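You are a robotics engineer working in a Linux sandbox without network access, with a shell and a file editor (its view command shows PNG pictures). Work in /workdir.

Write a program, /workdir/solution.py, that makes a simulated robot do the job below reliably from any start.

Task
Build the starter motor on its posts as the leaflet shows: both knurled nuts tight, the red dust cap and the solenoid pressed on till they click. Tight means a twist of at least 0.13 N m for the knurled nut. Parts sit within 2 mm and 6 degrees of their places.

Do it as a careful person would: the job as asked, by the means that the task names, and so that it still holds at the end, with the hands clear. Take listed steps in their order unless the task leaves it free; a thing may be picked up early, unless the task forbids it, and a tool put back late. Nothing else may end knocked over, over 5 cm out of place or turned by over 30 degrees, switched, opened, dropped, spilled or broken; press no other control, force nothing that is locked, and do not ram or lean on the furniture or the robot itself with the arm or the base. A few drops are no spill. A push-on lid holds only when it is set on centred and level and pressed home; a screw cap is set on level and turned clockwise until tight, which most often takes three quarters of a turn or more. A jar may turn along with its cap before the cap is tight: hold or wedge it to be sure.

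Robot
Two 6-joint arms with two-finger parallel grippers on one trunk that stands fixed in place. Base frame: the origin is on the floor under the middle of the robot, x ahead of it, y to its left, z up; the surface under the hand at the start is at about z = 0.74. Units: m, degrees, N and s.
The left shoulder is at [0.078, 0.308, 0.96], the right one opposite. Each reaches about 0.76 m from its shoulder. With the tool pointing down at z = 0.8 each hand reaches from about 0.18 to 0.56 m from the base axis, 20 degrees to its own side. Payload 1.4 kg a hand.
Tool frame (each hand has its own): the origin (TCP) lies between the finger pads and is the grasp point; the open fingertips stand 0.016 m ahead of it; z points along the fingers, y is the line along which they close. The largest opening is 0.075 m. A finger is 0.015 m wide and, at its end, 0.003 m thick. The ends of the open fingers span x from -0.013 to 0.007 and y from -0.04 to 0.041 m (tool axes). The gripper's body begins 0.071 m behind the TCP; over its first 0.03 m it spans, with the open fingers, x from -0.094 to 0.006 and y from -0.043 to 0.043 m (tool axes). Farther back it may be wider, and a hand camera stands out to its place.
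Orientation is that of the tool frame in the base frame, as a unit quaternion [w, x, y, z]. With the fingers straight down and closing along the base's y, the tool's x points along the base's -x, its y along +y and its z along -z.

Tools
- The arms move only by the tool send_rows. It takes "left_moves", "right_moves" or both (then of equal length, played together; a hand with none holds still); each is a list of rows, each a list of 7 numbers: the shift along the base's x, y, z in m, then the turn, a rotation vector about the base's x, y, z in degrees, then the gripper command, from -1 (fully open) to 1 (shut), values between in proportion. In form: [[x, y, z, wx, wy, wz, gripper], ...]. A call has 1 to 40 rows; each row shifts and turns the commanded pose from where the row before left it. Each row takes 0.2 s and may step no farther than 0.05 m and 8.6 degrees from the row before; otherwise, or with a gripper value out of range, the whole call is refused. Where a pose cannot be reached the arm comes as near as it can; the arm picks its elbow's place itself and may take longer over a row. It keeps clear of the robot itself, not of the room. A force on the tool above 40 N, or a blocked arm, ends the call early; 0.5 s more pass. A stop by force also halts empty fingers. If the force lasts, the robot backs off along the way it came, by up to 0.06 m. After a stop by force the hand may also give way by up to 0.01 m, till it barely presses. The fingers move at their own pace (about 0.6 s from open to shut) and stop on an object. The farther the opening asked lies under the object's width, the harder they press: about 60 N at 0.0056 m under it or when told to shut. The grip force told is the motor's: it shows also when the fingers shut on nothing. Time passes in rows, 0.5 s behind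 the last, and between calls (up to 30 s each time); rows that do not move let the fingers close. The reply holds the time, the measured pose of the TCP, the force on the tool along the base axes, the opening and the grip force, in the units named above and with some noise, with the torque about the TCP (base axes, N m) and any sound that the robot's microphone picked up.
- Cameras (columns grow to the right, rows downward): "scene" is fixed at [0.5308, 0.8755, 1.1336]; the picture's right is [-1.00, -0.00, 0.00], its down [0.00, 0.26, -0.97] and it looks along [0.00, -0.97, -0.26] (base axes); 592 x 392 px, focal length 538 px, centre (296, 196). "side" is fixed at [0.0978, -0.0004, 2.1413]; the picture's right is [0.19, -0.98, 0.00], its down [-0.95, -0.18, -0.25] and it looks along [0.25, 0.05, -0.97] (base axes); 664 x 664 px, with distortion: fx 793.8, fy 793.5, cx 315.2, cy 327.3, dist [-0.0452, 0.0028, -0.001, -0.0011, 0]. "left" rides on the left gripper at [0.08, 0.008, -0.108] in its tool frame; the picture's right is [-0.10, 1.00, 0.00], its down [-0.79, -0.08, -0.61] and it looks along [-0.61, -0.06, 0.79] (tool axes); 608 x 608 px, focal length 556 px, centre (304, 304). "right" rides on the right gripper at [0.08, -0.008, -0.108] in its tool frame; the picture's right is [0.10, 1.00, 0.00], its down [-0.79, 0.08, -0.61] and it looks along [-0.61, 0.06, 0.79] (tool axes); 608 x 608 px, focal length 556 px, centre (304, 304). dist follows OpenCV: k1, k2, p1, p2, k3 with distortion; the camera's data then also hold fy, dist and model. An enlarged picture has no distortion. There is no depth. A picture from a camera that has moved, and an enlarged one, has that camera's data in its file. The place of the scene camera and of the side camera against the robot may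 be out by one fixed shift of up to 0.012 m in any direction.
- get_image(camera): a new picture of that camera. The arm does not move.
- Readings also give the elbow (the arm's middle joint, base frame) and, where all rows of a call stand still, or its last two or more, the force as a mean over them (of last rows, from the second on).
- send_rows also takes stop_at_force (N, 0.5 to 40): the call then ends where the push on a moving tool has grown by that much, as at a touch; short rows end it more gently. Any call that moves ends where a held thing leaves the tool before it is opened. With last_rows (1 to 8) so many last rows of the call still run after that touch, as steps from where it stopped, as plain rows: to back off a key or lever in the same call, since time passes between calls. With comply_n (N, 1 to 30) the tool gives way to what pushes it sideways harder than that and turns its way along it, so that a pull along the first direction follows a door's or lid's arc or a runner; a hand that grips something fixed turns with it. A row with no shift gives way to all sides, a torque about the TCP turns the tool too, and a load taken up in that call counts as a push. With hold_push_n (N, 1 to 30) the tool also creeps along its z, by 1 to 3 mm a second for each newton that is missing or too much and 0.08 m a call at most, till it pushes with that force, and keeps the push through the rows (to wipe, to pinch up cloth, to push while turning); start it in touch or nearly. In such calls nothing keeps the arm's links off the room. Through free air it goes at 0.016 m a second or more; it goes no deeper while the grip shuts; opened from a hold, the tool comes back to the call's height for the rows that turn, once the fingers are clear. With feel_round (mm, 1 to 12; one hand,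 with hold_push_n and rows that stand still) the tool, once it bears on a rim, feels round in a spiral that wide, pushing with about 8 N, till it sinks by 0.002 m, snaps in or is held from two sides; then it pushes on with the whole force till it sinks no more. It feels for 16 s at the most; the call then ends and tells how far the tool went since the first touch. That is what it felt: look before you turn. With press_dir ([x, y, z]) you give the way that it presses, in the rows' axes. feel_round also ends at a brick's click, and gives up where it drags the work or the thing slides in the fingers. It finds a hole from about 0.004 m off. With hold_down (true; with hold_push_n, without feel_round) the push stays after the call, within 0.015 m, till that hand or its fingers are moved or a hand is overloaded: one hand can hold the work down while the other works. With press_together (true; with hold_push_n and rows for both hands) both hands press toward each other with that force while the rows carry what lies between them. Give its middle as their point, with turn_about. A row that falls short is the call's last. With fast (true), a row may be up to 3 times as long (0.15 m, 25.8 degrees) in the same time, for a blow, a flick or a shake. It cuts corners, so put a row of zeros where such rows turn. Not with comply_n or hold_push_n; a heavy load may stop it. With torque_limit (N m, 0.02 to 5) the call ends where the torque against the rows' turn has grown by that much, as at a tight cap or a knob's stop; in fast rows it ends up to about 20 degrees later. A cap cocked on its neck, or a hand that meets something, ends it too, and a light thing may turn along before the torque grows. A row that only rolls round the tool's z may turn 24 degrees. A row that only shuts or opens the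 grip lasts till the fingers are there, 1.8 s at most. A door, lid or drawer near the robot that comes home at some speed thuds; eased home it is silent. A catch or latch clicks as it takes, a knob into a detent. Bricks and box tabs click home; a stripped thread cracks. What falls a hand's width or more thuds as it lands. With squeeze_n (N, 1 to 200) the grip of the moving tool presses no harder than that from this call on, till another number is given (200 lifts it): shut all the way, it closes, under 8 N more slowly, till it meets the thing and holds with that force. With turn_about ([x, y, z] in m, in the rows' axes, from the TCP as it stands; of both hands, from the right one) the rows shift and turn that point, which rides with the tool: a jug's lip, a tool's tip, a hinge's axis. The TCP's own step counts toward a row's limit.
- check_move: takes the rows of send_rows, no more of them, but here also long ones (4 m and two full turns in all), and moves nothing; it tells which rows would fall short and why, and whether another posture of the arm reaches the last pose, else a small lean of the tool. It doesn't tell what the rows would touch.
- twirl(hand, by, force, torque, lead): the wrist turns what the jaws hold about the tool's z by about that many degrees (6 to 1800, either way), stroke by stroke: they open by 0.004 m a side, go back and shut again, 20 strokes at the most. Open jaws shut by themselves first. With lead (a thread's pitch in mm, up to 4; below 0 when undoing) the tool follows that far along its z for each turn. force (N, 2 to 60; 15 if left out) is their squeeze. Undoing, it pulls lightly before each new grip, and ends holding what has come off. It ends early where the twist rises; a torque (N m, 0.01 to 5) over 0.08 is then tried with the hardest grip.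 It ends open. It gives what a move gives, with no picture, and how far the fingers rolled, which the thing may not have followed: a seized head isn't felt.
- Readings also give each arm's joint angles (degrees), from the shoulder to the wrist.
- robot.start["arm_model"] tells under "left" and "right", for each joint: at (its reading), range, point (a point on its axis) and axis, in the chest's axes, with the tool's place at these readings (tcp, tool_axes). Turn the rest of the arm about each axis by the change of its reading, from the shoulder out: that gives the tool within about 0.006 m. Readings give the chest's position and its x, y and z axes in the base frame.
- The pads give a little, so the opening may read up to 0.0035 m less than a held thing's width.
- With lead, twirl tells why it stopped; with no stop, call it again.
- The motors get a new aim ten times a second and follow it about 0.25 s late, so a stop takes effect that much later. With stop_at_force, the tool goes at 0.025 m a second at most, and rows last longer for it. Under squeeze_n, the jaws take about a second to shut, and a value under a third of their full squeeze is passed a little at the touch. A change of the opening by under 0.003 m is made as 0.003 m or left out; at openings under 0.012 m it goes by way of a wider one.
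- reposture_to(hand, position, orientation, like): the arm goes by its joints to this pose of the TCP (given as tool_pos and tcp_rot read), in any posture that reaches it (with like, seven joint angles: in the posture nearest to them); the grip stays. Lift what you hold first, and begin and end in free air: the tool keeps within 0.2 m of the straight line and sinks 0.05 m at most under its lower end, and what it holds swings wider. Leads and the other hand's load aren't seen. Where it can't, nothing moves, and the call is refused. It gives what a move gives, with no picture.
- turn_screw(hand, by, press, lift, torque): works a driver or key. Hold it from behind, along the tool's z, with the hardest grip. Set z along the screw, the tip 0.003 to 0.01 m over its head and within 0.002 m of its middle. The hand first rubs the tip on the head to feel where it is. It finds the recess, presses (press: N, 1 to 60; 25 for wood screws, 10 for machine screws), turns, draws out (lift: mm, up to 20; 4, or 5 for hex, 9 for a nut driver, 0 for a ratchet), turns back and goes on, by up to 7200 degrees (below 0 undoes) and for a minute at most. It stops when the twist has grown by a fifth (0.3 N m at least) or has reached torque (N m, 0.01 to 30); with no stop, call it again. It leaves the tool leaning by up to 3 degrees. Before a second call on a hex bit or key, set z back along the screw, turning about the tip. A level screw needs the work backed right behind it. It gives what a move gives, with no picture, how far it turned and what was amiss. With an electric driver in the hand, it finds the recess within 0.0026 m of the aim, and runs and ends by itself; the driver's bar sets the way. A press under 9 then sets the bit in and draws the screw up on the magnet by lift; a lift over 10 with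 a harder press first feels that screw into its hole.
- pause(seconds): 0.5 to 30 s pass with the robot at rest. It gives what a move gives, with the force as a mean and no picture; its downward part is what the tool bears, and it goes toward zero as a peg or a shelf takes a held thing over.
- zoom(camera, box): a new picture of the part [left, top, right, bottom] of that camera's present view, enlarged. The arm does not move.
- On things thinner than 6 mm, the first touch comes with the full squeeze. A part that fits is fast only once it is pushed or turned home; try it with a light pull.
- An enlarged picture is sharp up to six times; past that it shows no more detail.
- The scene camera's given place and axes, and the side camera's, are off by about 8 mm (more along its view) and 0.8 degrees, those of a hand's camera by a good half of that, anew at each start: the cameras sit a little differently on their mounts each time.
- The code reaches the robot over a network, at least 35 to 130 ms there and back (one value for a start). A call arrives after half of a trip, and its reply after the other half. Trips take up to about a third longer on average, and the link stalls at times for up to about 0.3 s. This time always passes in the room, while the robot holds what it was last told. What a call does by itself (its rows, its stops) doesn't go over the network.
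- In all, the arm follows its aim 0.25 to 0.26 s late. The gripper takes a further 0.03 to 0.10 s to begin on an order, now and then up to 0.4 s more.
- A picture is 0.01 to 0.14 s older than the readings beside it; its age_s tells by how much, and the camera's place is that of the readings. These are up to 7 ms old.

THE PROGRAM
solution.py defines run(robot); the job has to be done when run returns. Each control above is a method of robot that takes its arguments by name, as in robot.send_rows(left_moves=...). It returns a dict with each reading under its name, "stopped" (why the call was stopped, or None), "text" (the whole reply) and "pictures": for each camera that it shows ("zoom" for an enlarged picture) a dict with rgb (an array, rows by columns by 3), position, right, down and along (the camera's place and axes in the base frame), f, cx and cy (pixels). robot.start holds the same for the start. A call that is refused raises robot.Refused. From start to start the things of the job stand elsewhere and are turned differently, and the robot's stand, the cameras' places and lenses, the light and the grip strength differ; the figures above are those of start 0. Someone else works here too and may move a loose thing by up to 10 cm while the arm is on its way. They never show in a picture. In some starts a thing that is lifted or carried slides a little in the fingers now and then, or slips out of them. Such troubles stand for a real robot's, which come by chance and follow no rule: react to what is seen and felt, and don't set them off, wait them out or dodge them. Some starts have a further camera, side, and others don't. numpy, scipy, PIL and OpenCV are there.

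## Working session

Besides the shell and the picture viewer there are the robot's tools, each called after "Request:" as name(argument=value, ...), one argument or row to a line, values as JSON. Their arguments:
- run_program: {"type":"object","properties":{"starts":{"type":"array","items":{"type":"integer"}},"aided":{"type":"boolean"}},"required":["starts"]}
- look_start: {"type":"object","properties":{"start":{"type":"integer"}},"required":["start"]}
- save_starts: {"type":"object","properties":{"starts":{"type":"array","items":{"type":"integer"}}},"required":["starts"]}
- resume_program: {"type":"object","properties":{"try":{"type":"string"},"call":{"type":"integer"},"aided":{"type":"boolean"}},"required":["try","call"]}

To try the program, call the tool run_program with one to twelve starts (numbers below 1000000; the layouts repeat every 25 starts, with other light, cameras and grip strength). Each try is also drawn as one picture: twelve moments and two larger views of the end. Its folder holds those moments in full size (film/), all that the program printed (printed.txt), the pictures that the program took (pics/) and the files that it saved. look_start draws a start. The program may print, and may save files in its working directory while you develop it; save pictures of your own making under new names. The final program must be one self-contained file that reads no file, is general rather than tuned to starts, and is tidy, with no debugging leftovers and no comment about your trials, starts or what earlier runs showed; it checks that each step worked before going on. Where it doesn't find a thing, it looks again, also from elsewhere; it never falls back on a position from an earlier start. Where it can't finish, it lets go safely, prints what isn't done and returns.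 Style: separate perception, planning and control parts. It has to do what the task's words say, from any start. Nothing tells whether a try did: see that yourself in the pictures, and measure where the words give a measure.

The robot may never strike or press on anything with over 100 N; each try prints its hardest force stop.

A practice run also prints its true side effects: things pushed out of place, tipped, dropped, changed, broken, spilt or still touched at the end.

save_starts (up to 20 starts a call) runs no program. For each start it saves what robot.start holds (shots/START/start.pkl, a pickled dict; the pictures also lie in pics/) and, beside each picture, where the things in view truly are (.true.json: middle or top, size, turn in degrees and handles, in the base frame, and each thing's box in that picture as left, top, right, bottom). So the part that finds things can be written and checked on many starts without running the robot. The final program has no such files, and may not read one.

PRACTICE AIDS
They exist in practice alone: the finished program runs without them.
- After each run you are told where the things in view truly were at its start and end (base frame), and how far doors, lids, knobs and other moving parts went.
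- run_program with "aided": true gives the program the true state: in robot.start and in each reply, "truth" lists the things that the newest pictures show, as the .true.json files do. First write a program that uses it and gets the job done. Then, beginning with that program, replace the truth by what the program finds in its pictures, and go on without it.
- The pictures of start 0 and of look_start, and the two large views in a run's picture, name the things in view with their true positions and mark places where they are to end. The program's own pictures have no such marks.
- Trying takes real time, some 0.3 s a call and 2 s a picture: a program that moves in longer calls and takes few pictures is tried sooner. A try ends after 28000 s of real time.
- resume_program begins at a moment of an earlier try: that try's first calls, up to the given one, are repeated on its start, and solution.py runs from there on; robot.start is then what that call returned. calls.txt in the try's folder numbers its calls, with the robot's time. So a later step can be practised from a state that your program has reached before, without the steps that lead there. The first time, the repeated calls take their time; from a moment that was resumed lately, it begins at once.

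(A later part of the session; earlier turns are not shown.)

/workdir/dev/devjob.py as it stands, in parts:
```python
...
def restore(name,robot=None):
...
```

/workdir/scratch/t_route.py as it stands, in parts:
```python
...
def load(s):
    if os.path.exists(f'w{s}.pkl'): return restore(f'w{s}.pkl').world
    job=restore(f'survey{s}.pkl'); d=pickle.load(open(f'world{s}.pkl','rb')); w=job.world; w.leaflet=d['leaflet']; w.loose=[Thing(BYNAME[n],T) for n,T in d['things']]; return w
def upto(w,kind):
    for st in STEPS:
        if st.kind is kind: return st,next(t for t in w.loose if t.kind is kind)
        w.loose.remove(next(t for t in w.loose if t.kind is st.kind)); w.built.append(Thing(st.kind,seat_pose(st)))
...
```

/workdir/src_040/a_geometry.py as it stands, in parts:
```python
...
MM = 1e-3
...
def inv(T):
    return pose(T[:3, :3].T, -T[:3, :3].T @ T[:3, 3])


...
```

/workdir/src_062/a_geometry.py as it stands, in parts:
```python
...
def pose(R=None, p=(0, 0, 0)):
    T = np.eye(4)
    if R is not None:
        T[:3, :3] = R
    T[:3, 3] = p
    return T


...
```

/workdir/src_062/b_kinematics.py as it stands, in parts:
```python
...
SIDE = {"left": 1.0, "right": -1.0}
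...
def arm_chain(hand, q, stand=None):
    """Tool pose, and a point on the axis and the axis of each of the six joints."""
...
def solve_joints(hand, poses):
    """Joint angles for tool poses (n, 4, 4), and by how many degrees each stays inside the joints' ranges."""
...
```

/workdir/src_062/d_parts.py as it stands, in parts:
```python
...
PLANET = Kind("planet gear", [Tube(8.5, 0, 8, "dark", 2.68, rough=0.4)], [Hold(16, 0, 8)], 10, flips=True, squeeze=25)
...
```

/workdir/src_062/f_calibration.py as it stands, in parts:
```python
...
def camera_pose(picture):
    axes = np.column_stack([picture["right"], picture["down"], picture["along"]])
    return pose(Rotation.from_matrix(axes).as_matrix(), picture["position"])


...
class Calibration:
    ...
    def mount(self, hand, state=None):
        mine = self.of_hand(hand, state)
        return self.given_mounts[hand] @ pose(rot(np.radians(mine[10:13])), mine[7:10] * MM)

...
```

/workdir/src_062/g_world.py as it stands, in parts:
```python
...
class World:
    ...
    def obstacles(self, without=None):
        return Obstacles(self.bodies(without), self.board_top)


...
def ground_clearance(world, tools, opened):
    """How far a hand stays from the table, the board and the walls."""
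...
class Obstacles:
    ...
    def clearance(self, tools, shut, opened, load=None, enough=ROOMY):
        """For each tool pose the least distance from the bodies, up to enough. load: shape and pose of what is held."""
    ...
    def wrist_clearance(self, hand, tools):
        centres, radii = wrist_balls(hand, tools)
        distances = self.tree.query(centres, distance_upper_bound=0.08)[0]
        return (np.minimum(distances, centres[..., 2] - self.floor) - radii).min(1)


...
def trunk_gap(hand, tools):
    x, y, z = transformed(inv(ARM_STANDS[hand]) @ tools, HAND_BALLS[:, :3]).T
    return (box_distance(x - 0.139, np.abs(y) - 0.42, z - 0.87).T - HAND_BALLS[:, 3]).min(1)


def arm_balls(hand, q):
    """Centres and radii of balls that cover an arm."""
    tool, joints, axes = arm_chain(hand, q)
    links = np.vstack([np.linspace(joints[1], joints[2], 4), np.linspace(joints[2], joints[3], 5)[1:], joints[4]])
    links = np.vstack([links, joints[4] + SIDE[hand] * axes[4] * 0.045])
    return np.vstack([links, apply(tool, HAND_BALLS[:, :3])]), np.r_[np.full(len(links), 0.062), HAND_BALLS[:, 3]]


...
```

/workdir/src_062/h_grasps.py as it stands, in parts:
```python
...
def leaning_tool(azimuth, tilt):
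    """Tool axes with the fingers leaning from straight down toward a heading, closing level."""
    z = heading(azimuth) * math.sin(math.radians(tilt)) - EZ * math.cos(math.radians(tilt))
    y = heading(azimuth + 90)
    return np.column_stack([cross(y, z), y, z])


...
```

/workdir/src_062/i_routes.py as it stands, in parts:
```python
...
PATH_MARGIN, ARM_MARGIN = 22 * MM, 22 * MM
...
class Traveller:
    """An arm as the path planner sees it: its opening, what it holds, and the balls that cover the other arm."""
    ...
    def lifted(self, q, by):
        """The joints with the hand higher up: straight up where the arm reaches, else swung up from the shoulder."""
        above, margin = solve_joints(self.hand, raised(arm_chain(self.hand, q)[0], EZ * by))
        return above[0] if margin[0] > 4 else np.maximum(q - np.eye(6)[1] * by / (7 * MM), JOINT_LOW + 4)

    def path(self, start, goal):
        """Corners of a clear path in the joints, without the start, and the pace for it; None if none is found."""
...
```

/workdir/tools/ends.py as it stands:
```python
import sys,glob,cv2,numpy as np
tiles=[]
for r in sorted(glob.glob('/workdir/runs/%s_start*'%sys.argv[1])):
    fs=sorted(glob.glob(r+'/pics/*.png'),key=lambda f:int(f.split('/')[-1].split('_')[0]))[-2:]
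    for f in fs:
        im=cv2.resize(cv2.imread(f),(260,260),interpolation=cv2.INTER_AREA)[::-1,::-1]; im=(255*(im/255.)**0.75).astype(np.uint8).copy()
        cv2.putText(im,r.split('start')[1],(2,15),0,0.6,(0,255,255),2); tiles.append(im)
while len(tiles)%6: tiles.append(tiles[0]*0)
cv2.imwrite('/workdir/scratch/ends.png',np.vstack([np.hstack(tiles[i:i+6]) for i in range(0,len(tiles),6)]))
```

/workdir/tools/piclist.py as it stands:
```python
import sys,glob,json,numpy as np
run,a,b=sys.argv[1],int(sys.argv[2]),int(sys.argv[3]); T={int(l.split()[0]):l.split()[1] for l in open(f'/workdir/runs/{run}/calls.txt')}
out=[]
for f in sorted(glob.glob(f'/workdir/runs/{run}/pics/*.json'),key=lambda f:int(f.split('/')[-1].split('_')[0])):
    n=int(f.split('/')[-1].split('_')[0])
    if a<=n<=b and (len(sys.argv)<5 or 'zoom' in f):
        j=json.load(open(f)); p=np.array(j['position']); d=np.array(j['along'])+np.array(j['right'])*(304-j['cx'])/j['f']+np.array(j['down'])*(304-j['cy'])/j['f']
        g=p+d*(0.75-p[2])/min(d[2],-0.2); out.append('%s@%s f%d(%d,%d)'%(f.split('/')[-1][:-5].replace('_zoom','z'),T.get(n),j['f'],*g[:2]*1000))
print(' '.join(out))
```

Request:
run_program(
  starts=[130,149,150,151,152,153,154,155,156,157,158],
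)

```text
start 130: the program ran to its end; ended at 1641 s after 1054 calls; force stops 0; side effects: none; picture: runs/062_start130/film.png
truly, at the start (base frame, m): pinion drive middle [0.615, -0.127, 0.761], turned 156.0 degrees; shift fork middle [0.564, 0.025, 0.76], turned -90.0 degrees; ring gear middle [0.323, 0.15, 0.762], turned 129.0 degrees; planet carrier middle [0.572, -0.333, 0.773], turned -18.0 degrees; planet gear middle [0.259, -0.098, 0.744], turned -115.0 degrees; planet gear middle [0.562, 0.151, 0.756], turned 166.0 degrees; planet gear middle [0.56, 0.081, 0.756], turned -108.0 degrees; gear cover plate middle [0.318, -0.02, 0.758], turned 177.0 degrees; starter armature middle [0.632, 0.126, 0.791], turned -103.0 degrees; field frame middle [0.56, 0.215, 0.792], turned -177.0 degrees; brush plate middle [0.491, 0.116, 0.759], turned 158.0 degrees; end bracket middle [0.46, 0.313, 0.752], turned -103.0 degrees; solenoid plunger middle [0.362, -0.332, 0.762], turned -76.0 degrees; return spring middle [0.614, -0.013, 0.746], turned -91.0 degrees; knurled nut middle [0.5, -0.279, 0.758], turned -118.0 degrees; knurled nut middle [0.417, -0.241, 0.758], turned -38.0 degrees
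truly, at the end (base frame, m): pinion drive middle [0.427, 0.005, 0.785], turned -136.0 degrees; shift fork middle [0.428, -0.022, 0.807], turned -90.0 degrees; ring gear middle [0.427, 0.005, 0.817], turned 159.0 degrees; planet carrier middle [0.427, 0.005, 0.79], turned 31.0 degrees; planet gear middle [0.441, 0.005, 0.819], turned 102.0 degrees; planet gear middle [0.421, -0.007, 0.819], turned 129.0 degrees; planet gear middle [0.42, 0.016, 0.819], turned 54.0 degrees; gear cover plate middle [0.428, 0.004, 0.83], turned 138.0 degrees; starter armature middle [0.427, 0.005, 0.866], turned -100.0 degrees; field frame middle [0.427, 0.004, 0.856], turned -90.0 degrees; brush plate middle [0.428, 0.004, 0.899], turned -180.0 degrees; end bracket middle [0.427, 0.004, 0.91], turned -90.0 degrees; solenoid plunger middle [0.428, -0.053, 0.829], turned -135.0 degrees; return spring middle [0.428, -0.054, 0.852], turned 83.0 degrees; knurled nut middle [0.389, 0.005, 0.917], turned -122.0 degrees; knurled nut middle [0.465, 0.005, 0.918], turned -25.0 degrees
Trying again, since the return spring is not where it was.
The starter motor is built.

start 149: the program ran to its end; ended at 1679 s after 1027 calls; force stops 0; side effects: none; picture: runs/062_start149/film.png
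truly, at the start (base frame, m): pinion drive middle [0.604, -0.378, 0.761], turned 161.0 degrees; shift fork middle [0.66, 0.065, 0.757], turned -63.0 degrees; ring gear middle [0.361, 0.177, 0.762], turned -104.0 degrees; planet carrier middle [0.316, 0.003, 0.773], turned -178.0 degrees; planet gear middle [0.31, -0.064, 0.744], turned 125.0 degrees; planet gear middle [0.348, -0.321, 0.747], turned -90.0 degrees; planet gear middle [0.379, -0.045, 0.756], turned -111.0 degrees; gear cover plate middle [0.38, -0.208, 0.758], turned -32.0 degrees; starter armature middle [0.518, 0.258, 0.791], turned 35.0 degrees; field frame middle [0.643, 0.157, 0.792], turned 37.0 degrees; brush plate middle [0.502, 0.043, 0.759], turned 139.0 degrees; end bracket middle [0.497, 0.168, 0.764], turned -90.0 degrees; solenoid plunger middle [0.683, -0.108, 0.751], turned -90.0 degrees; return spring middle [0.41, -0.35, 0.751], turned 155.0 degrees; knurled nut middle [0.424, -0.298, 0.758], turned 104.0 degrees; knurled nut middle [0.7, -0.207, 0.746], turned -65.0 degrees
truly, at the end (base frame, m): pinion drive middle [0.477, -0.045, 0.785], turned -122.0 degrees; shift fork middle [0.477, -0.073, 0.807], turned -89.0 degrees; ring gear middle [0.477, -0.045, 0.817], turned -11.0 degrees; planet carrier middle [0.477, -0.045, 0.79], turned 147.0 degrees; planet gear middle [0.49, -0.046, 0.819], turned -46.0 degrees; planet gear middle [0.47, -0.056, 0.819], turned 65.0 degrees; planet gear middle [0.47, -0.033, 0.819], turned 50.0 degrees; gear cover plate middle [0.476, -0.045, 0.83], turned -63.0 degrees; starter armature middle [0.476, -0.045, 0.866], turned 19.0 degrees; field frame middle [0.477, -0.045, 0.856], turned -90.0 degrees; brush plate middle [0.476, -0.045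, 0.899], turned 180.0 degrees; end bracket middle [0.476, -0.045, 0.91], turned -91.0 degrees; solenoid plunger middle [0.477, -0.103, 0.829], turned -134.0 degrees; knurled nut middle [0.515, -0.045, 0.918], turned 130.0 degrees; knurled nut middle [0.439, -0.045, 0.917], turned -94.0 degrees; dust cap middle [0.476, -0.045, 0.919], turned 92.0 degrees
Trying again, since the hand has met something.
Trying again, since the shift fork is not where it was.
The starter motor is built.

start 150: the program ran to its end; ended at 1578 s after 1073 calls; force stops 0; side effects: none; picture: runs/062_start150/film.png
truly, at the start (base frame, m): pinion drive middle [0.488, -0.348, 0.758], turned 39.0 degrees; shift fork middle [0.684, -0.182, 0.748], turned 85.0 degrees; ring gear middle [0.323, 0.226, 0.75], turned -139.0 degrees; planet carrier middle [0.695, -0.278, 0.773], turned -55.0 degrees; planet gear middle [0.367, 0.124, 0.756], turned -55.0 degrees; planet gear middle [0.687, -0.083, 0.744], turned 174.0 degrees; planet gear middle [0.686, 0.054, 0.744], turned -174.0 degrees; gear cover plate middle [0.405, 0.197, 0.758], turned 88.0 degrees; starter armature middle [0.544, 0.31, 0.791], turned -53.0 degrees; field frame middle [0.718, 0.205, 0.77], turned -86.0 degrees; brush plate middle [0.488, 0.134, 0.759], turned -32.0 degrees; end bracket middle [0.497, 0.218, 0.764], turned -90.0 degrees; solenoid plunger middle [0.327, -0.183, 0.762], turned 39.0 degrees; return spring middle [0.601, 0.049, 0.763], turned -164.0 degrees; knurled nut middle [0.335, -0.283, 0.746], turned 30.0 degrees; knurled nut middle [0.495, -0.201, 0.758], turned -52.0 degrees
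truly, at the end (base frame, m): pinion drive middle [0.477, 0.005, 0.785], turned 62.0 degrees; shift fork middle [0.477, -0.023, 0.807], turned -90.0 degrees; ring gear middle [0.478, 0.005, 0.817], turned -146.0 degrees; planet carrier middle [0.477, 0.005, 0.79], turned 29.0 degrees; planet gear middle [0.491, 0.005, 0.819], turned -13.0 degrees; planet gear middle [0.471, -0.006, 0.819], turned -4.0 degrees; planet gear middle [0.471, 0.017, 0.819], turned -143.0 degrees; gear cover plate middle [0.478, 0.004, 0.83], turned 127.0 degrees; starter armature middle [0.478, 0.004, 0.866], turned -63.0 degrees; field frame middle [0.478, 0.004, 0.856], turned -91.0 degrees; brush plate middle [0.478, 0.004, 0.899], turned -90.0 degrees; end bracket middle [0.478, 0.004, 0.91], turned -90.0 degrees; solenoid plunger middle [0.477, -0.053, 0.829], turned -47.0 degrees; return spring middle [0.477, -0.053, 0.852], turned -135.0 degrees; knurled nut middle [0.439, 0.005, 0.917], turned 23.0 degrees; knurled nut middle [0.515, 0.005, 0.918], turned -45.0 degrees
Trying again, since the pinion drive is not where it was.
Trying again, since the solenoid lies otherwise than was planned for.
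Trying again, since the solenoid lies otherwise than was planned for.
The starter motor is built.

start 151: the program ran to its end; ended at 1578 s after 1042 calls; force stops 0; side effects: none; picture: runs/062_start151/film.png
truly, at the start (base frame, m): pinion drive middle [0.481, -0.22, 0.773], turned 127.0 degrees; shift fork middle [0.557, 0.219, 0.76], turned 133.0 degrees; ring gear middle [0.329, 0.314, 0.75], turned -25.0 degrees; planet carrier middle [0.453, -0.318, 0.753], turned -165.0 degrees; planet gear middle [0.558, -0.277, 0.756], turned -31.0 degrees; planet gear middle [0.614, -0.178, 0.747], turned -90.0 degrees; planet gear middle [0.544, -0.238, 0.756], turned 28.0 degrees; gear cover plate middle [0.511, 0.336, 0.746], turned -177.0 degrees; starter armature middle [0.626, -0.011, 0.791], turned -21.0 degrees; field frame middle [0.631, 0.083, 0.786], turned 178.0 degrees; brush plate middle [0.415, 0.101, 0.759], turned -88.0 degrees; end bracket middle [0.389, 0.22, 0.764], turned 89.0 degrees; solenoid plunger middle [0.274, -0.272, 0.762], turned 109.0 degrees; return spring middle [0.517, -0.174, 0.763], turned 177.0 degrees; knurled nut middle [0.638, -0.268, 0.746], turned 7.0 degrees; knurled nut middle [0.309, 0.032, 0.758], turned 48.0 degrees
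truly, at the end (base frame, m): pinion drive middle [0.427, 0.005, 0.785], turned 85.0 degrees; shift fork middle [0.427, -0.022, 0.807], turned -90.0 degrees; ring gear middle [0.427, 0.005, 0.817], turned 127.0 degrees; planet carrier middle [0.427, 0.005, 0.79], turned 27.0 degrees; planet gear middle [0.421, 0.017, 0.819], turned 160.0 degrees; planet gear middle [0.42, -0.007, 0.819], turned 50.0 degrees; planet gear middle [0.441, 0.004, 0.819], turned -149.0 degrees; gear cover plate middle [0.428, 0.005, 0.83], turned 85.0 degrees; starter armature middle [0.428, 0.004, 0.866], turned -32.0 degrees; field frame middle [0.428, 0.005, 0.856], turned -90.0 degrees; brush plate middle [0.427, 0.004, 0.899], turned -90.0 degrees; end bracket middle [0.427, 0.004, 0.91], turned 90.0 degrees; solenoid plunger middle [0.427, -0.053, 0.829], turned 49.0 degrees; return spring middle [0.427, -0.053, 0.852], turned 164.0 degrees; knurled nut middle [0.465, 0.005, 0.918], turned 19.0 degrees; knurled nut middle [0.389, 0.005, 0.917], turned -22.0 degrees
Trying again, since there is no clear way.
Trying again, since the planet gear has shifted in the hand.
Trying again, since the motor can't be made out.
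Trying again, since the motor can't be made out.
Trying again, since the return spring is not where it was.
The starter motor is built.

start 152: the program ran to its end; ended at 1510 s after 1077 calls; force stops 0; side effects: none; picture: runs/062_start152/film.png
truly, at the start (base frame, m): pinion drive middle [0.481, -0.278, 0.758], turned -30.0 degrees; shift fork middle [0.348, 0.314, 0.76], turned -129.0 degrees; ring gear middle [0.278, 0.207, 0.756], turned -160.0 degrees; planet carrier middle [0.613, -0.156, 0.773], turned 174.0 degrees; planet gear middle [0.282, 0.13, 0.744], turned -53.0 degrees; planet gear middle [0.628, -0.076, 0.744], turned -176.0 degrees; planet gear middle [0.569, -0.09, 0.756], turned -19.0 degrees; gear cover plate middle [0.313, -0.003, 0.758], turned -150.0 degrees; starter armature middle [0.592, 0.188, 0.803], turned 51.0 degrees; field frame middle [0.623, 0.299, 0.786], turned 43.0 degrees; brush plate middle [0.454, 0.175, 0.759], turned -90.0 degrees; end bracket middle [0.46, 0.295, 0.764], turned -23.0 degrees; solenoid plunger middle [0.641, 0.103, 0.762], turned -21.0 degrees; return spring middle [0.342, 0.06, 0.763], turned -156.0 degrees; knurled nut middle [0.52, 0.209, 0.758], turned 137.0 degrees; knurled nut middle [0.33, -0.203, 0.758], turned -75.0 degrees
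truly, at the end (base frame, m): pinion drive middle [0.427, 0.056, 0.785], turned 88.0 degrees; shift fork middle [0.428, 0.028, 0.807], turned -90.0 degrees; ring gear middle [0.428, 0.055, 0.817], turned -59.0 degrees; planet carrier middle [0.427, 0.055, 0.79], turned 148.0 degrees; planet gear middle [0.421, 0.067, 0.819], turned 150.0 degrees; planet gear middle [0.42, 0.043, 0.819], turned 2.0 degrees; planet gear middle [0.441, 0.055, 0.819], turned -6.0 degrees; gear cover plate middle [0.428, 0.055, 0.83], turned -106.0 degrees; starter armature middle [0.428, 0.055, 0.866], turned 52.0 degrees; field frame middle [0.428, 0.055, 0.856], turned -90.0 degrees; brush plate middle [0.428, 0.054, 0.899], turned -90.0 degrees; end bracket middle [0.428, 0.055, 0.91], turned -90.0 degrees; solenoid plunger middle [0.427, -0.002, 0.829], turned 25.0 degrees; return spring middle [0.428, -0.003, 0.852], turned -141.0 degrees; knurled nut middle [0.389, 0.055, 0.917], turned 70.0 degrees; knurled nut middle [0.465, 0.055, 0.918], turned -72.0 degrees
The starter motor is built.

start 153: the program ran to its end; ended at 535 s after 213 calls; force stops 0; side effects: none; picture: runs/062_start153/film.png
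truly, at the start (base frame, m): pinion drive middle [0.605, -0.15, 0.761], turned 96.0 degrees; shift fork middle [0.368, 0.008, 0.76], turned -118.0 degrees; ring gear middle [0.333, 0.411, 0.762], turned -19.0 degrees; planet carrier middle [0.424, -0.084, 0.785], turned 11.0 degrees; planet gear middle [0.512, 0.011, 0.756], turned 44.0 degrees; planet gear middle [0.584, 0.112, 0.756], turned -120.0 degrees; planet gear middle [0.53, -0.072, 0.756], turned 30.0 degrees; gear cover plate middle [0.284, 0.06, 0.753], turned -3.0 degrees; starter armature middle [0.271, 0.21, 0.791], turned -61.0 degrees; field frame middle [0.634, 0.336, 0.786], turned -169.0 degrees; brush plate middle [0.46, 0.26, 0.759], turned -126.0 degrees; end bracket middle [0.451, 0.402, 0.764], turned -148.0 degrees; solenoid plunger middle [0.653, -0.05, 0.762], turned 147.0 degrees; return spring middle [0.626, 0.233, 0.746], turned -87.0 degrees; knurled nut middle [0.337, -0.164, 0.746], turned -53.0 degrees; knurled nut middle [0.305, -0.11, 0.758], turned 39.0 degrees
truly, at the end (base frame, m): pinion drive middle [0.426, 0.155, 0.785], turned 158.0 degrees; shift fork middle [0.426, 0.127, 0.807], turned -90.0 degrees; ring gear middle [0.426, 0.155, 0.817], turned -7.0 degrees; planet carrier middle [0.426, 0.155, 0.79], turned 29.0 degrees; planet gear middle [0.512, 0.011, 0.756], turned 44.0 degrees; planet gear middle [0.584, 0.112, 0.756], turned -120.0 degrees; planet gear middle [0.38, -0.1, 0.756], turned 23.0 degrees; gear cover plate middle [0.284, 0.06, 0.753], turned -3.0 degrees; starter armature middle [0.271, 0.21, 0.791], turned -61.0 degrees; field frame middle [0.634, 0.336, 0.786], turned -169.0 degrees; brush plate middle [0.46, 0.26, 0.759], turned -126.0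 degrees; end bracket middle [0.451, 0.402, 0.764], turned -148.0 degrees; solenoid plunger middle [0.653, -0.05, 0.762], turned 147.0 degrees; return spring middle [0.626, 0.233, 0.746], turned -87.0 degrees; knurled nut middle [0.337, -0.164, 0.746], turned -53.0 degrees; knurled nut middle [0.305, -0.11, 0.758], turned 39.0 degrees
Trying again, since the planet carrier lies otherwise than was planned for.
Trying again, since there is no clear way.
Trying again, since there is no clear way.
Trying again, since there is no clear way.
Trying again, since there is no clear way.
Trying again, since there is no clear way.
Trying again, since there is no clear way.
Trying again, since there is no clear way.
Trying again, since there is no clear way.
Trying again, since there is no clear way.
Trying again, since there is no clear way.
Trying again, since there is no clear way.
Trying again, since there is no clear way.
Trying again, since there is no clear way.
Trying again, since there is no clear way.
Trying again, since there is no clear way.
Trying again, since there is no clear way.
Trying again, since there is no clear way.
Trying again, since there is no clear way.
Trying again, since there is no clear way.
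Trying again, since there is no clear way.
Trying again, since there is no clear way.
Trying again, since there is no clear way.
Trying again, since there is no clear way.
Trying again, since there is no clear way.
Trying again, since there is no clear way.
Trying again, since there is no clear way.
Trying again, since there is no clear way.
Stopped, since the planet gear could not be put in its place. Not done: fit the planet gear, fit the planet gear, fit the planet gear, fit the gear cover plate, fit the armature, fit the field frame, fit the brush plate, fit the end bracket, fit the dust cap, fit the knurled nut, fit the knurled nut, fit the solenoid plunger, fit the return spring, fit the solenoid, tighten the nuts.
Trying again, since there is no clear way.
Trying again, since there is no clear way.
Trying again, since there is no clear way.
Trying again, since there is no clear way.

start 154: the program ran to its end; ended at 1629 s after 1072 calls; force stops 0; side effects: none; picture: runs/062_start154/film.png
truly, at the start (base frame, m): pinion drive middle [0.642, 0.116, 0.761], turned -151.0 degrees; shift fork middle [0.262, 0.194, 0.748], turned -111.0 degrees; ring gear middle [0.277, 0.296, 0.756], turned -75.0 degrees; planet carrier middle [0.553, -0.292, 0.773], turned 41.0 degrees; planet gear middle [0.278, 0.018, 0.744], turned 139.0 degrees; planet gear middle [0.325, -0.051, 0.756], turned -47.0 degrees; planet gear middle [0.38, -0.315, 0.744], turned 133.0 degrees; gear cover plate middle [0.339, 0.131, 0.758], turned -177.0 degrees; starter armature middle [0.531, 0.155, 0.803], turned -126.0 degrees; field frame middle [0.542, 0.3, 0.792], turned 83.0 degrees; brush plate middle [0.439, 0.159, 0.759], turned -68.0 degrees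; end bracket middle [0.447, 0.268, 0.764], turned -90.0 degrees; solenoid plunger middle [0.27, -0.126, 0.762], turned -64.0 degrees; return spring middle [0.364, -0.142, 0.763], turned 93.0 degrees; knurled nut middle [0.435, -0.166, 0.758], turned -176.0 degrees; knurled nut middle [0.282, 0.118, 0.746], turned 59.0 degrees
truly, at the end (base frame, m): pinion drive middle [0.427, 0.055, 0.785], turned 120.0 degrees; shift fork middle [0.427, 0.028, 0.807], turned -90.0 degrees; ring gear middle [0.427, 0.055, 0.817], turned 21.0 degrees; planet carrier middle [0.427, 0.055, 0.79], turned 151.0 degrees; planet gear middle [0.42, 0.043, 0.819], turned 141.0 degrees; planet gear middle [0.44, 0.056, 0.819], turned -171.0 degrees; gear cover plate middle [0.427, 0.055, 0.83], turned -143.0 degrees; starter armature middle [0.427, 0.055, 0.866], turned -125.0 degrees; field frame middle [0.427, 0.055, 0.856], turned -90.0 degrees; brush plate middle [0.427, 0.055, 0.899], turned -90.0 degrees; end bracket middle [0.427, 0.055, 0.91], turned -90.0 degrees; solenoid plunger middle [0.427, -0.002, 0.829], turned -93.0 degrees; return spring middle [0.426, -0.003, 0.852], turned 119.0 degrees; knurled nut middle [0.465, 0.055, 0.918], turned -170.0 degrees; knurled nut middle [0.389, 0.055, 0.917], turned 130.0 degrees; dust cap middle [0.427, 0.055, 0.919], turned -74.0 degrees
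Trying again, since the grip has missed the pinion drive.
Trying again, since the planet gear lies too deep in the hand.
Trying again, since the hand has met something.
Trying again, since the hand has met something.
Trying again, since the hand has met something.
Trying again, since the hand has met something.
Trying again, since the field frame is not where it was.
Trying again, since the hand has met something.
The starter motor is built.

start 155: the program ran to its end; ended at 1477 s after 982 calls; force stops 0; side effects: none; picture: runs/062_start155/film.png
truly, at the start (base frame, m): pinion drive middle [0.615, -0.127, 0.761], turned 156.0 degrees; shift fork middle [0.564, 0.025, 0.76], turned -90.0 degrees; ring gear middle [0.323, 0.15, 0.762], turned 129.0 degrees; planet carrier middle [0.572, -0.333, 0.773], turned -18.0 degrees; planet gear middle [0.259, -0.098, 0.744], turned -115.0 degrees; planet gear middle [0.562, 0.151, 0.756], turned 166.0 degrees; planet gear middle [0.56, 0.081, 0.756], turned -108.0 degrees; gear cover plate middle [0.318, -0.02, 0.758], turned 177.0 degrees; starter armature middle [0.632, 0.126, 0.791], turned -103.0 degrees; field frame middle [0.56, 0.215, 0.792], turned -177.0 degrees; brush plate middle [0.491, 0.116, 0.759], turned 158.0 degrees; end bracket middle [0.46, 0.313, 0.752], turned -103.0 degrees; solenoid plunger middle [0.362, -0.332, 0.762], turned -76.0 degrees; return spring middle [0.614, -0.013, 0.746], turned -91.0 degrees; knurled nut middle [0.5, -0.279, 0.758], turned -118.0 degrees; knurled nut middle [0.417, -0.241, 0.758], turned -38.0 degrees
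truly, at the end (base frame, m): pinion drive middle [0.427, 0.005, 0.785], turned -135.0 degrees; shift fork middle [0.427, -0.023, 0.807], turned -90.0 degrees; ring gear middle [0.427, 0.005, 0.817], turned 164.0 degrees; planet carrier middle [0.427, 0.005, 0.79], turned 29.0 degrees; planet gear middle [0.44, 0.005, 0.819], turned 82.0 degrees; planet gear middle [0.42, -0.007, 0.819], turned 140.0 degrees; planet gear middle [0.42, 0.017, 0.819], turned 52.0 degrees; gear cover plate middle [0.427, 0.004, 0.83], turned 135.0 degrees; starter armature middle [0.427, 0.004, 0.866], turned -99.0 degrees; field frame middle [0.427, 0.004, 0.856], turned -90.0 degrees; brush plate middle [0.427, 0.004, 0.899], turned 180.0 degrees; end bracket middle [0.427, 0.004, 0.91], turned -90.0 degrees; solenoid plunger middle [0.427, -0.053, 0.829], turned -123.0 degrees; return spring middle [0.426, -0.053, 0.852], turned -120.0 degrees; knurled nut middle [0.389, 0.005, 0.917], turned -117.0 degrees; knurled nut middle [0.465, 0.005, 0.918], turned -4.0 degrees
The starter motor is built.

start 156: the program ran to its end; ended at 1447 s after 978 calls; force stops 0; side effects: none; picture: runs/062_start156/film.png
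truly, at the start (base frame, m): pinion drive middle [0.323, 0.106, 0.773], turned 101.0 degrees; shift fork middle [0.598, 0.141, 0.76], turned -90.0 degrees; ring gear middle [0.313, 0.412, 0.75], turned -41.0 degrees; planet carrier middle [0.469, -0.218, 0.753], turned -149.0 degrees; planet gear middle [0.336, 0.162, 0.756], turned -157.0 degrees; planet gear middle [0.532, 0.049, 0.756], turned 87.0 degrees; planet gear middle [0.397, -0.141, 0.756], turned -29.0 degrees; gear cover plate middle [0.377, 0.293, 0.758], turned -161.0 degrees; starter armature middle [0.434, -0.019, 0.803], turned 15.0 degrees; field frame middle [0.271, 0.32, 0.786], turned 128.0 degrees; brush plate middle [0.454, 0.225, 0.759], turned -90.0 degrees; end bracket middle [0.607, 0.27, 0.763], turned -142.0 degrees; solenoid plunger middle [0.652, -0.138, 0.762], turned 80.0 degrees; return spring middle [0.373, 0.177, 0.763], turned 156.0 degrees; knurled nut middle [0.565, -0.147, 0.758], turned 162.0 degrees; knurled nut middle [0.324, -0.2, 0.748], turned -4.0 degrees
truly, at the end (base frame, m): pinion drive middle [0.427, 0.105, 0.785], turned 120.0 degrees; shift fork middle [0.427, 0.078, 0.807], turned -89.0 degrees; ring gear middle [0.427, 0.105, 0.817], turned -21.0 degrees; planet carrier middle [0.427, 0.105, 0.79], turned 29.0 degrees; planet gear middle [0.441, 0.105, 0.819], turned -140.0 degrees; planet gear middle [0.421, 0.117, 0.819], turned 109.0 degrees; planet gear middle [0.42, 0.093, 0.819], turned 47.0 degrees; gear cover plate middle [0.427, 0.105, 0.83], turned 144.0 degrees; starter armature middle [0.428, 0.105, 0.866], turned 47.0 degrees; field frame middle [0.427, 0.105, 0.856], turned -90.0 degrees; brush plate middle [0.427, 0.104, 0.899],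 turned -90.0 degrees; end bracket middle [0.427, 0.104, 0.91], turned -90.0 degrees; solenoid plunger middle [0.427, 0.047, 0.829], turned 125.0 degrees; return spring middle [0.428, 0.047, 0.852], turned 172.0 degrees; knurled nut middle [0.465, 0.105, 0.918], turned 163.0 degrees; knurled nut middle [0.389, 0.105, 0.917], turned 142.0 degrees
Trying again, since the planet gear lies too deep in the hand.
Trying again, since the solenoid lies otherwise than was planned for.
Trying again, since the hand has met something.
Trying again, since the hand has met something.
The starter motor is built.

start 157: the program ran to its end; ended at 1531 s after 1074 calls; force stops 0; side effects: none; picture: runs/062_start157/film.png
truly, at the start (base frame, m): pinion drive middle [0.485, -0.337, 0.761], turned 173.0 degrees; shift fork middle [0.515, -0.136, 0.76], turned 175.0 degrees; ring gear middle [0.257, 0.283, 0.757], turned -145.0 degrees; planet carrier middle [0.274, -0.043, 0.785], turned -16.0 degrees; planet gear middle [0.276, -0.26, 0.756], turned -61.0 degrees; planet gear middle [0.233, 0.106, 0.744], turned 134.0 degrees; planet gear middle [0.464, 0.065, 0.756], turned 66.0 degrees; gear cover plate middle [0.282, 0.165, 0.758], turned 4.0 degrees; starter armature middle [0.569, 0.115, 0.791], turned -138.0 degrees; field frame middle [0.545, 0.224, 0.792], turned -18.0 degrees; brush plate middle [0.372, 0.165, 0.759], turned -15.0 degrees; end bracket middle [0.398, 0.274, 0.761], turned 68.0 degrees; solenoid plunger middle [0.579, -0.096, 0.762], turned -124.0 degrees; return spring middle [0.472, -0.053, 0.763], turned -96.0 degrees; knurled nut middle [0.224, -0.088, 0.746], turned 180.0 degrees; knurled nut middle [0.219, -0.166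, 0.746], turned 61.0 degrees
truly, at the end (base frame, m): pinion drive middle [0.377, 0.005, 0.785], turned -87.0 degrees; shift fork middle [0.377, -0.023, 0.807], turned -91.0 degrees; ring gear middle [0.378, 0.005, 0.817], turned 155.0 degrees; planet carrier middle [0.378, 0.005, 0.79], turned 32.0 degrees; planet gear middle [0.391, 0.005, 0.819], turned -138.0 degrees; planet gear middle [0.371, -0.008, 0.819], turned 85.0 degrees; planet gear middle [0.37, 0.016, 0.819], turned 70.0 degrees; gear cover plate middle [0.378, 0.005, 0.83], turned 33.0 degrees; starter armature middle [0.378, 0.004, 0.866], turned -135.0 degrees; field frame middle [0.378, 0.004, 0.856], turned -90.0 degrees; brush plate middle [0.378, 0.004, 0.899], turned 0.0 degrees; end bracket middle [0.378, 0.004, 0.91], turned -90.0 degrees; solenoid plunger middle [0.378, -0.053, 0.829], turned -75.0 degrees; return spring middle [0.378, -0.053, 0.852], turned -81.0 degrees; knurled nut middle [0.339, 0.005, 0.917], turned -60.0 degrees; knurled nut middle [0.415, 0.005, 0.918], turned -43.0 degrees
Trying again, since the grip has missed the planet gear.
Trying again, since the grip has missed the planet gear.
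Trying again, since the planet gear lies otherwise than was planned for.
Trying again, since the field frame is not where it was.
Trying again, since the hand has met something.
The starter motor is built.

start 158: the program ran to its end; ended at 1482 s after 983 calls; force stops 0; side effects: none; picture: runs/062_start158/film.png
truly, at the start (base frame, m): pinion drive middle [0.537, 0.0, 0.773], turned -62.0 degrees; shift fork middle [0.58, 0.063, 0.76], turned 14.0 degrees; ring gear middle [0.273, 0.147, 0.75], turned 156.0 degrees; planet carrier middle [0.623, -0.067, 0.773], turned 60.0 degrees; planet gear middle [0.553, -0.135, 0.756], turned -137.0 degrees; planet gear middle [0.508, 0.163, 0.756], turned 175.0 degrees; planet gear middle [0.48, -0.151, 0.756], turned -130.0 degrees; gear cover plate middle [0.634, 0.264, 0.746], turned 66.0 degrees; starter armature middle [0.565, 0.151, 0.803], turned 160.0 degrees; field frame middle [0.493, 0.346, 0.786], turned 179.0 degrees; brush plate middle [0.42, 0.177, 0.759], turned -172.0 degrees; end bracket middle [0.401, 0.321, 0.762], turned -100.0 degrees; solenoid plunger middle [0.263, -0.078, 0.762], turned -137.0 degrees; return spring middle [0.391, -0.1, 0.763], turned -136.0 degrees; knurled nut middle [0.593, -0.324, 0.746], turned 111.0 degrees; knurled nut middle [0.641, -0.192, 0.746], turned -7.0 degrees
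truly, at the end (base frame, m): pinion drive middle [0.427, 0.055, 0.785], turned -71.0 degrees; shift fork middle [0.427, 0.027, 0.807], turned -89.0 degrees; ring gear middle [0.427, 0.055, 0.817], turned -118.0 degrees; planet carrier middle [0.427, 0.055, 0.79], turned 149.0 degrees; planet gear middle [0.42, 0.067, 0.819], turned -144.0 degrees; planet gear middle [0.441, 0.055, 0.819], turned -46.0 degrees; planet gear middle [0.42, 0.043, 0.819], turned 37.0 degrees; gear cover plate middle [0.428, 0.055, 0.83], turned -21.0 degrees; starter armature middle [0.428, 0.055, 0.866], turned 161.0 degrees; field frame middle [0.427, 0.055, 0.856], turned -90.0 degrees; brush plate middle [0.427, 0.054, 0.899], turned 90.0 degrees; end bracket middle [0.428, 0.054, 0.91], turned 90.0 degrees; solenoid plunger middle [0.427, -0.003, 0.829], turned -169.0 degrees; return spring middle [0.427, -0.003, 0.852], turned -125.0 degrees; knurled nut middle [0.465, 0.055, 0.918], turned 122.0 degrees; knurled nut middle [0.389, 0.055, 0.917], turned -19.0 degrees
Trying again, since the grip has missed the shift fork.
Trying again, since the shift fork is not where it was.
The starter motor is built.
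```

```bash
cd /workdir && cmp solution.py solution_062.py && python3 tools/ends.py 062; tail -25 runs/062_start153/calls.txt; python3 tools/piclist.py 062_start153 170 230; ls runs/062_start153 runs/062_start153/film
```

```text
189 411.5 s send_rows
190 412.7 s send_rows
191 418.4 s send_rows
192 422.3 s send_rows
193 455.9 s send_rows
194 457.6 s send_rows
195 459.0 s send_rows
196 460.0 s send_rows
197 461.0 s send_rows
198 462.3 s send_rows
199 470.6 s send_rows
200 503.5 s send_rows
201 503.6 s zoom
202 505.1 s send_rows
203 506.4 s send_rows
204 507.4 s send_rows
205 509.4 s send_rows
206 510.5 s send_rows
207 511.7 s send_rows
208 528.2 s send_rows
209 529.8 s send_rows
210 531.2 s send_rows
211 532.2 s send_rows
212 533.2 s send_rows
213 534.5 s send_rows
173_left@320.5 f556(554,-111) 188_left@410.4 f556(746,134) 189z@411.5 f1599(442,268) 195_left@459.0 f556(713,144) 196z@460.0 f1598(441,267) 200_left@503.5 f556(714,153) 201z@503.6 f1598(441,267) 207_left@511.7 f556(716,164) 208z@528.2 f1580(448,294) 216z@None f1774(548,-64)
runs/062_start153:
calls.txt
film
film.png
pics
printed.txt
solution.py

runs/062_start153/film:
00_0s.png
01_22s.png
02_48s.png
03_71s.png
04_117s.png
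05_145s.png
06_186s.png
07_222s.png
08_268s.png
09_319s.png
10_456s.png
11_535s.png
```

View /workdir/runs/062_start153/film.png

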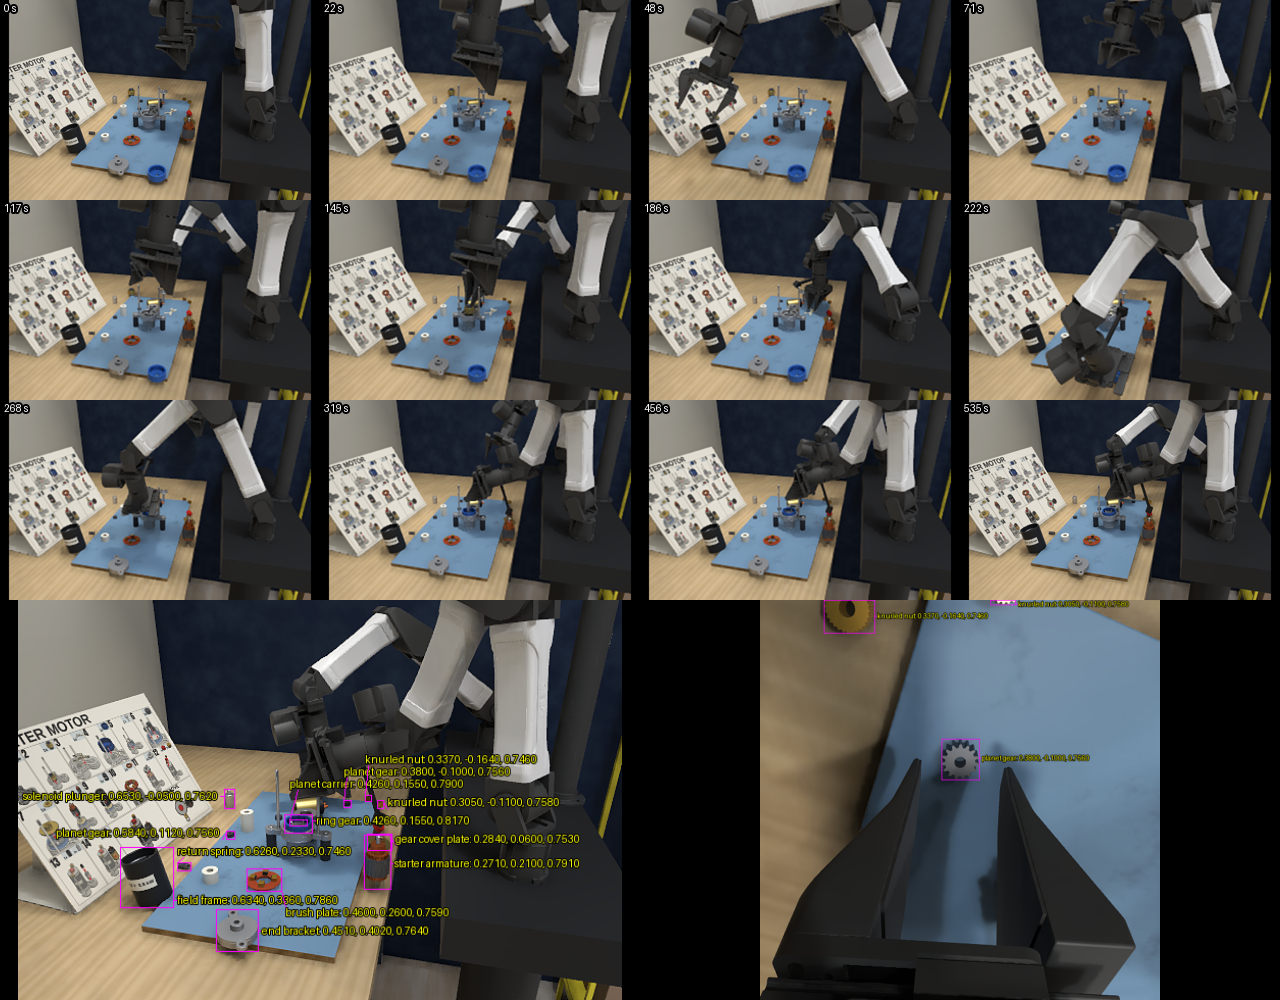

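```bash
cd /workdir && cat src/m_mover.py
```

```text
from l_survey import *


class Mover:
    """Takes the arms through free air."""

    def __init__(self, rig, calibration, world):
        self.rig, self.calibration, self.world = rig, calibration, world

    def traveller(self, hand, opening=None, sweep=()):
        """sweep lists poses that the other hand is going to take."""
        arm, rival = self.rig.arms[hand], other(hand)
        balls = [arm_balls(rival, q) for q in [self.rig.joints(rival), *(solve_joints(rival, sweep)[0] if len(sweep) else ())]]
        return Traveller(self.world, hand, arm.width if opening is None else opening, arm.load and arm.load.body,
                         tuple(map(np.concatenate, zip(*balls))))

    def set_opening(self, hand, opening):
        """Opens or shuts an empty hand, after lifting it to where there is room for that."""
        rig = self.rig
        if abs(rig.arms[hand].width - opening) > 2 * MM:
            traveller, here = self.traveller(hand), rig.joints(hand)
            widths = sorted((rig.arms[hand].width, opening))
            for joints in [here] + [traveller.lifted(here, up) for up in (0.03, 0.06, 0.1, 0.15)]:
                if traveller.obstacles.clearance(arm_chain(hand, joints)[0][None], *widths)[0] > 7 * MM:
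                    break
            if joints is not here:
                self.go(hand, joints)
            rig.set_opening(hand, opening)

    def rise(self, hand):
        """Lifts a hand well above the table, and parks it."""
        traveller, here = self.traveller(hand), self.rig.joints(hand)
        up = self.world.board_top + 0.16 - self.rig.tool(hand)[2, 3]
        if up > 0.02:
            above = traveller.lifted(here, up)
            if traveller.room(arm_chain(hand, above)[0][None])[0] > 12 * MM:
                self.go(hand, above)
        self.park(hand)

    def park(self, hand):
        """Takes a hand out to its side, as far as the table reaches."""
        tool = pose(leaning_tool(10 * SIDE[hand], 10), (0.3, 0.42 * SIDE[hand], 1.04))
        tool = shifted(tool, EY * SIDE[hand] * min(wall_gap(self.world, tool[None])[0] - 0.035, 0))
        if gap(self.rig.tool(hand), tool)[0] > 0.03:
            self.go(hand, solve_joints(hand, tool)[0][0], make_room=False)

    def park_both(self):
        """Takes both hands up and out to their sides, whichever of them can go first."""
        with contextlib.suppress(NoWay):
            self.rise(HANDS[0])
        for hand in HANDS[::-1]:
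            self.rise(hand)

    def go(self, hand, joints, opening=None, make_room=True):
        """Takes an arm to some joint angles, parking the other if that is in the way."""
        if opening is not None:
            self.set_opening(hand, opening)
        traveller = self.traveller(hand)
        crowded = make_room and traveller.arm_gap(joints) < ARM_MARGIN + 30 * MM
        path = None if crowded else traveller.path(self.rig.joints(hand), joints)
        if path is None and make_room:
            self.park(other(hand))
            path = self.traveller(hand).path(self.rig.joints(hand), joints)
        if path is None:
            raise NoWay("there is no clear way")
        self.rig.travel({hand: path[0]}, path[1] * (0.6 if self.rig.arms[hand].load else 1))

    def go_to(self, hand, tool, opening=None):
        joints, margin = solve_joints(hand, tool)
        if margin[0] < -3:
            raise Stuck("a pose is out of reach")
        self.go(hand, np.clip(joints[0], JOINT_LOW + 3, JOINT_HIGH - 3), opening)

    def make_room(self, hand, sweep):
        """Parks the other arm if it is near any of some poses that a hand is going to take."""
        traveller = self.traveller(hand)
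        if min(map(traveller.arm_gap, solve_joints(hand, sweep)[0])) < ARM_MARGIN + 10 * MM:
            self.park(other(hand))

    def look_from(self, hand, points, distances, preference, occluders=(), sweep=()):
        """Takes a hand's camera to where it sees some points. Tells whether there is such a place."""
        choices = looking_tools(self.calibration.mount(hand), distances)
        joints = best_viewpoint(self.traveller(hand, FULL_OPENING, sweep), choices, points, occluders, preference,
                                self.rig.joints(hand))
        if joints is None:
            return False
        self.go(hand, joints, FULL_OPENING, make_room=False)
        return True

    def watch(self, hand, points, tool, sweep):
        """Brings the other hand's camera to where it sees some points from the side while a hand works at them."""
        own = unit(points.mean(0) - apply(tool, self.calibration.mount(hand)[:3, 3]))

        def preference(lines):
            length = np.linalg.norm(lines, axis=1)
            return 1.5 * (lines @ own / length) ** 2 + 1.5 * np.abs(lines[:, 2] / length + 0.55) + 4 * length

        occluders = gripper_bodies(tool, self.rig.arms[hand].width) + [(CAMERA_BODY, tool)] + self.world.motor()
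        try:
            if self.look_from(other(hand), points, (0.22, 0.26, 0.31, 0.37, 0.43, 0.5), preference, occluders, sweep):
                return [hand, other(hand)]
        except Stuck:
            self.back_out(other(hand))
        self.make_room(hand, sweep)
        return [hand]

    def back_out(self, hand):
        """Takes a hand back into free air after something has gone wrong."""
        rig, arm = self.rig, self.rig.arms[hand]
        arm.push, points, arm.exit = 0.0, arm.exit, []
        if not points and self.traveller(hand).room(rig.tool(hand)[None])[0] < 6 * MM:
            points = [rig.tool(hand)[:3, 3] + EZ * 0.04]
        for point in points:
            try:
                rig.go_straight(hand, pose(rig.tool(hand)[:3, :3], point), 0.008, rest=1)
            except Lost:
                raise
            except Stuck:
                continue
```

```bash
cd /workdir && python3 tools/piclist.py 062_start153 209 400; grep -n "def mount" -A6 src/f_calibration.py; grep -n "def camera_pose" -A4 src/f_calibration.py; grep -n "def trunk_gap" -A12 src/*.py | cut -d- -f3-; grep -n "def wrist_clearance" -A14 src/g_world.py; cd scratch && cat > t_153.py <<'E'
from t_route import *
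import json,glob
job=restore('/workdir/runs/049_start78/s0.pkl'); devnote.HOOK[0]=lambda *a,**k:None; w=job.world
upto(w,PLANET)
P='/workdir/runs/062_start153/pics/'
def tool(n,hand):
    j=json.load(open(P+n+'.json'))
    for k in ('position','right','down','along'): j[k]=np.array(j[k])
    return camera_pose(j)@inv(job.calibration.mount(hand))
L=tool('208_zoom','left'); print(L.round(3), tool('207_left','left')[:3,3])
q=solve_joints('left',L)[0][0]; print(q)
def parked(hand): return solve_joints(hand,pose(leaning_tool(10*SIDE[hand],10),(0.3,0.42*SIDE[hand],1.04)))[0][0]
if __name__=='__main__':
  for width in (0.02,0.04):
    tr=Traveller(w,'left',width,None,arm_balls('right',parked('right')))
    for up in (0,0.01,0.02,0.04,0.08,0.13):
        qq=tr.lifted(q,up) if up else q; T=arm_chain('left',qq)[0][None]
        print(up,qq.round(),(T[0,:3,3]/MM).round(),'obst %.0f ground %.0f trunk %.0f wrist %.0f'%tuple(x[0]/MM for x in (tr.obstacles.clearance(T,width,width,None,PATH_MARGIN),ground_clearance(w,T,width),trunk_gap('left',T)+10*MM,tr.obstacles.wrist_clearance('left',T))))
    t0=time.time(); print(tr.path(q,parked('left')),time.time()-t0)
E
timeout 60 python3 t_153.py
```

```text
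216z@None f1774(548,-64) 235z@None f2078(375,-94)
53:    def mount(self, hand, state=None):
54-        mine = self.of_hand(hand, state)
55-        return self.given_mounts[hand] @ pose(rot(np.radians(mine[10:13])), mine[7:10] * MM)
56-
57:    def mount_spread(self, hand):
58-        return math.sqrt(self.covariance.diagonal()[self.share(hand)[7:10]].max())
59-
60-    def stand(self, hand, state=None):
61-        mine = self.of_hand(hand, state)
62-        return nudged(AS_READ, np.r_[mine[13:16] * MM, np.radians(mine[16:]), 0], SHOULDER * [1, SIDE[hand], 1])
63-
9:def camera_pose(picture):
10-    axes = np.column_stack([picture["right"], picture["down"], picture["along"]])
11-    return pose(Rotation.from_matrix(axes).as_matrix(), picture["position"])
12-
13-
src/g_world.py:277:def trunk_gap(hand, tools):
    x, y, z = transformed(inv(ARM_STANDS[hand]) @ tools, HAND_BALLS[:, :3]).T
    return (box_distance(x - 0.139, np.abs(y) - 0.42, z - 0.87).T - HAND_BALLS[:, 3]).min(1)


def arm_balls(hand, q):
    """Centres and radii of balls that cover an arm."""
    tool, joints, axes = arm_chain(hand, q)
    links = np.vstack([np.linspace(joints[1], joints[2], 4), np.linspace(joints[2], joints[3], 5)[1:], joints[4]])
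    links = np.vstack([links, joints[4] + SIDE[hand] * axes[4] * 0.045])
    return np.vstack([links, apply(tool, HAND_BALLS[:, :3])]), np.r_[np.full(len(links), 0.062), HAND_BALLS[:, 3]]


266:    def wrist_clearance(self, hand, tools):
267-        centres, radii = wrist_balls(hand, tools)
268-        distances = self.tree.query(centres, distance_upper_bound=0.08)[0]
269-        return (np.minimum(distances, centres[..., 2] - self.floor) - radii).min(1)
270-
271-
272-def trunk_before(hand, eye):
273-    """The robot's trunk as a list of bodies, if it can hide some of the table from a hand's camera."""
274-    return [(TRUNK, ARM_STANDS[hand])] if eye[0] < 0.17 else []
275-
276-
277-def trunk_gap(hand, tools):
278-    x, y, z = transformed(inv(ARM_STANDS[hand]) @ tools, HAND_BALLS[:, :3]).T
279-    return (box_distance(x - 0.139, np.abs(y) - 0.42, z - 0.87).T - HAND_BALLS[:, 3]).min(1)
280-
[[ 0.29 -0.91  0.29  0.37]
 [-0.83 -0.09  0.55 -0.02]
 [-0.47 -0.4  -0.78  0.97]
 [ 0.    0.    0.    1.  ]] [0.43 0.16 0.88]
[ 56.37  52.1   37.52 111.33 122.34 164.33]
0 [ 56.  52.  38. 111. 122. 164.] [366. -18. 967.] obst 22 ground 195 trunk 176 wrist 305
0.01 [ 56.  51.  38. 111. 122. 164.] [366. -18. 977.] obst 22 ground 205 trunk 182 wrist 317
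0.02 [ 56.  49.  38. 111. 122. 164.] [365. -17. 987.] obst 22 ground 215 trunk 188 wrist 329
0.04 [ 56.  46.  38. 111. 122. 164.] [ 364.  -16. 1008.] obst 22 ground 236 trunk 200 wrist 353
0.08 [ 56.  41.  38. 111. 122. 164.] [ 360.  -11. 1049.] obst 22 ground 276 trunk 226 wrist 399
0.13 [ 56.  34.  38. 111. 122. 164.] [ 351.    0. 1098.] obst 22 ground 324 trunk 254 wrist 454
(array([[-25.53,   2.16,  88.63,  80.6 ,  87.73, -15.37]]), 1.0) 0.0467526912689209
0 [ 56.  52.  38. 111. 122. 164.] [366. -18. 967.] obst 22 ground 191 trunk 176 wrist 305
0.01 [ 56.  51.  38. 111. 122. 164.] [366. -18. 977.] obst 22 ground 201 trunk 182 wrist 317
0.02 [ 56.  49.  38. 111. 122. 164.] [365. -17. 987.] obst 22 ground 211 trunk 188 wrist 329
0.04 [ 56.  46.  38. 111. 122. 164.] [ 364.  -16. 1008.] obst 22 ground 231 trunk 200 wrist 353
0.08 [ 56.  41.  38. 111. 122. 164.] [ 360.  -11. 1049.] obst 22 ground 271 trunk 226 wrist 399
0.13 [ 56.  34.  38. 111. 122. 164.] [ 351.    0. 1098.] obst 22 ground 320 trunk 254 wrist 454
(array([[-25.53,   2.16,  88.63,  80.6 ,  87.73, -15.37]]), 1.0) 0.04392647743225098
```

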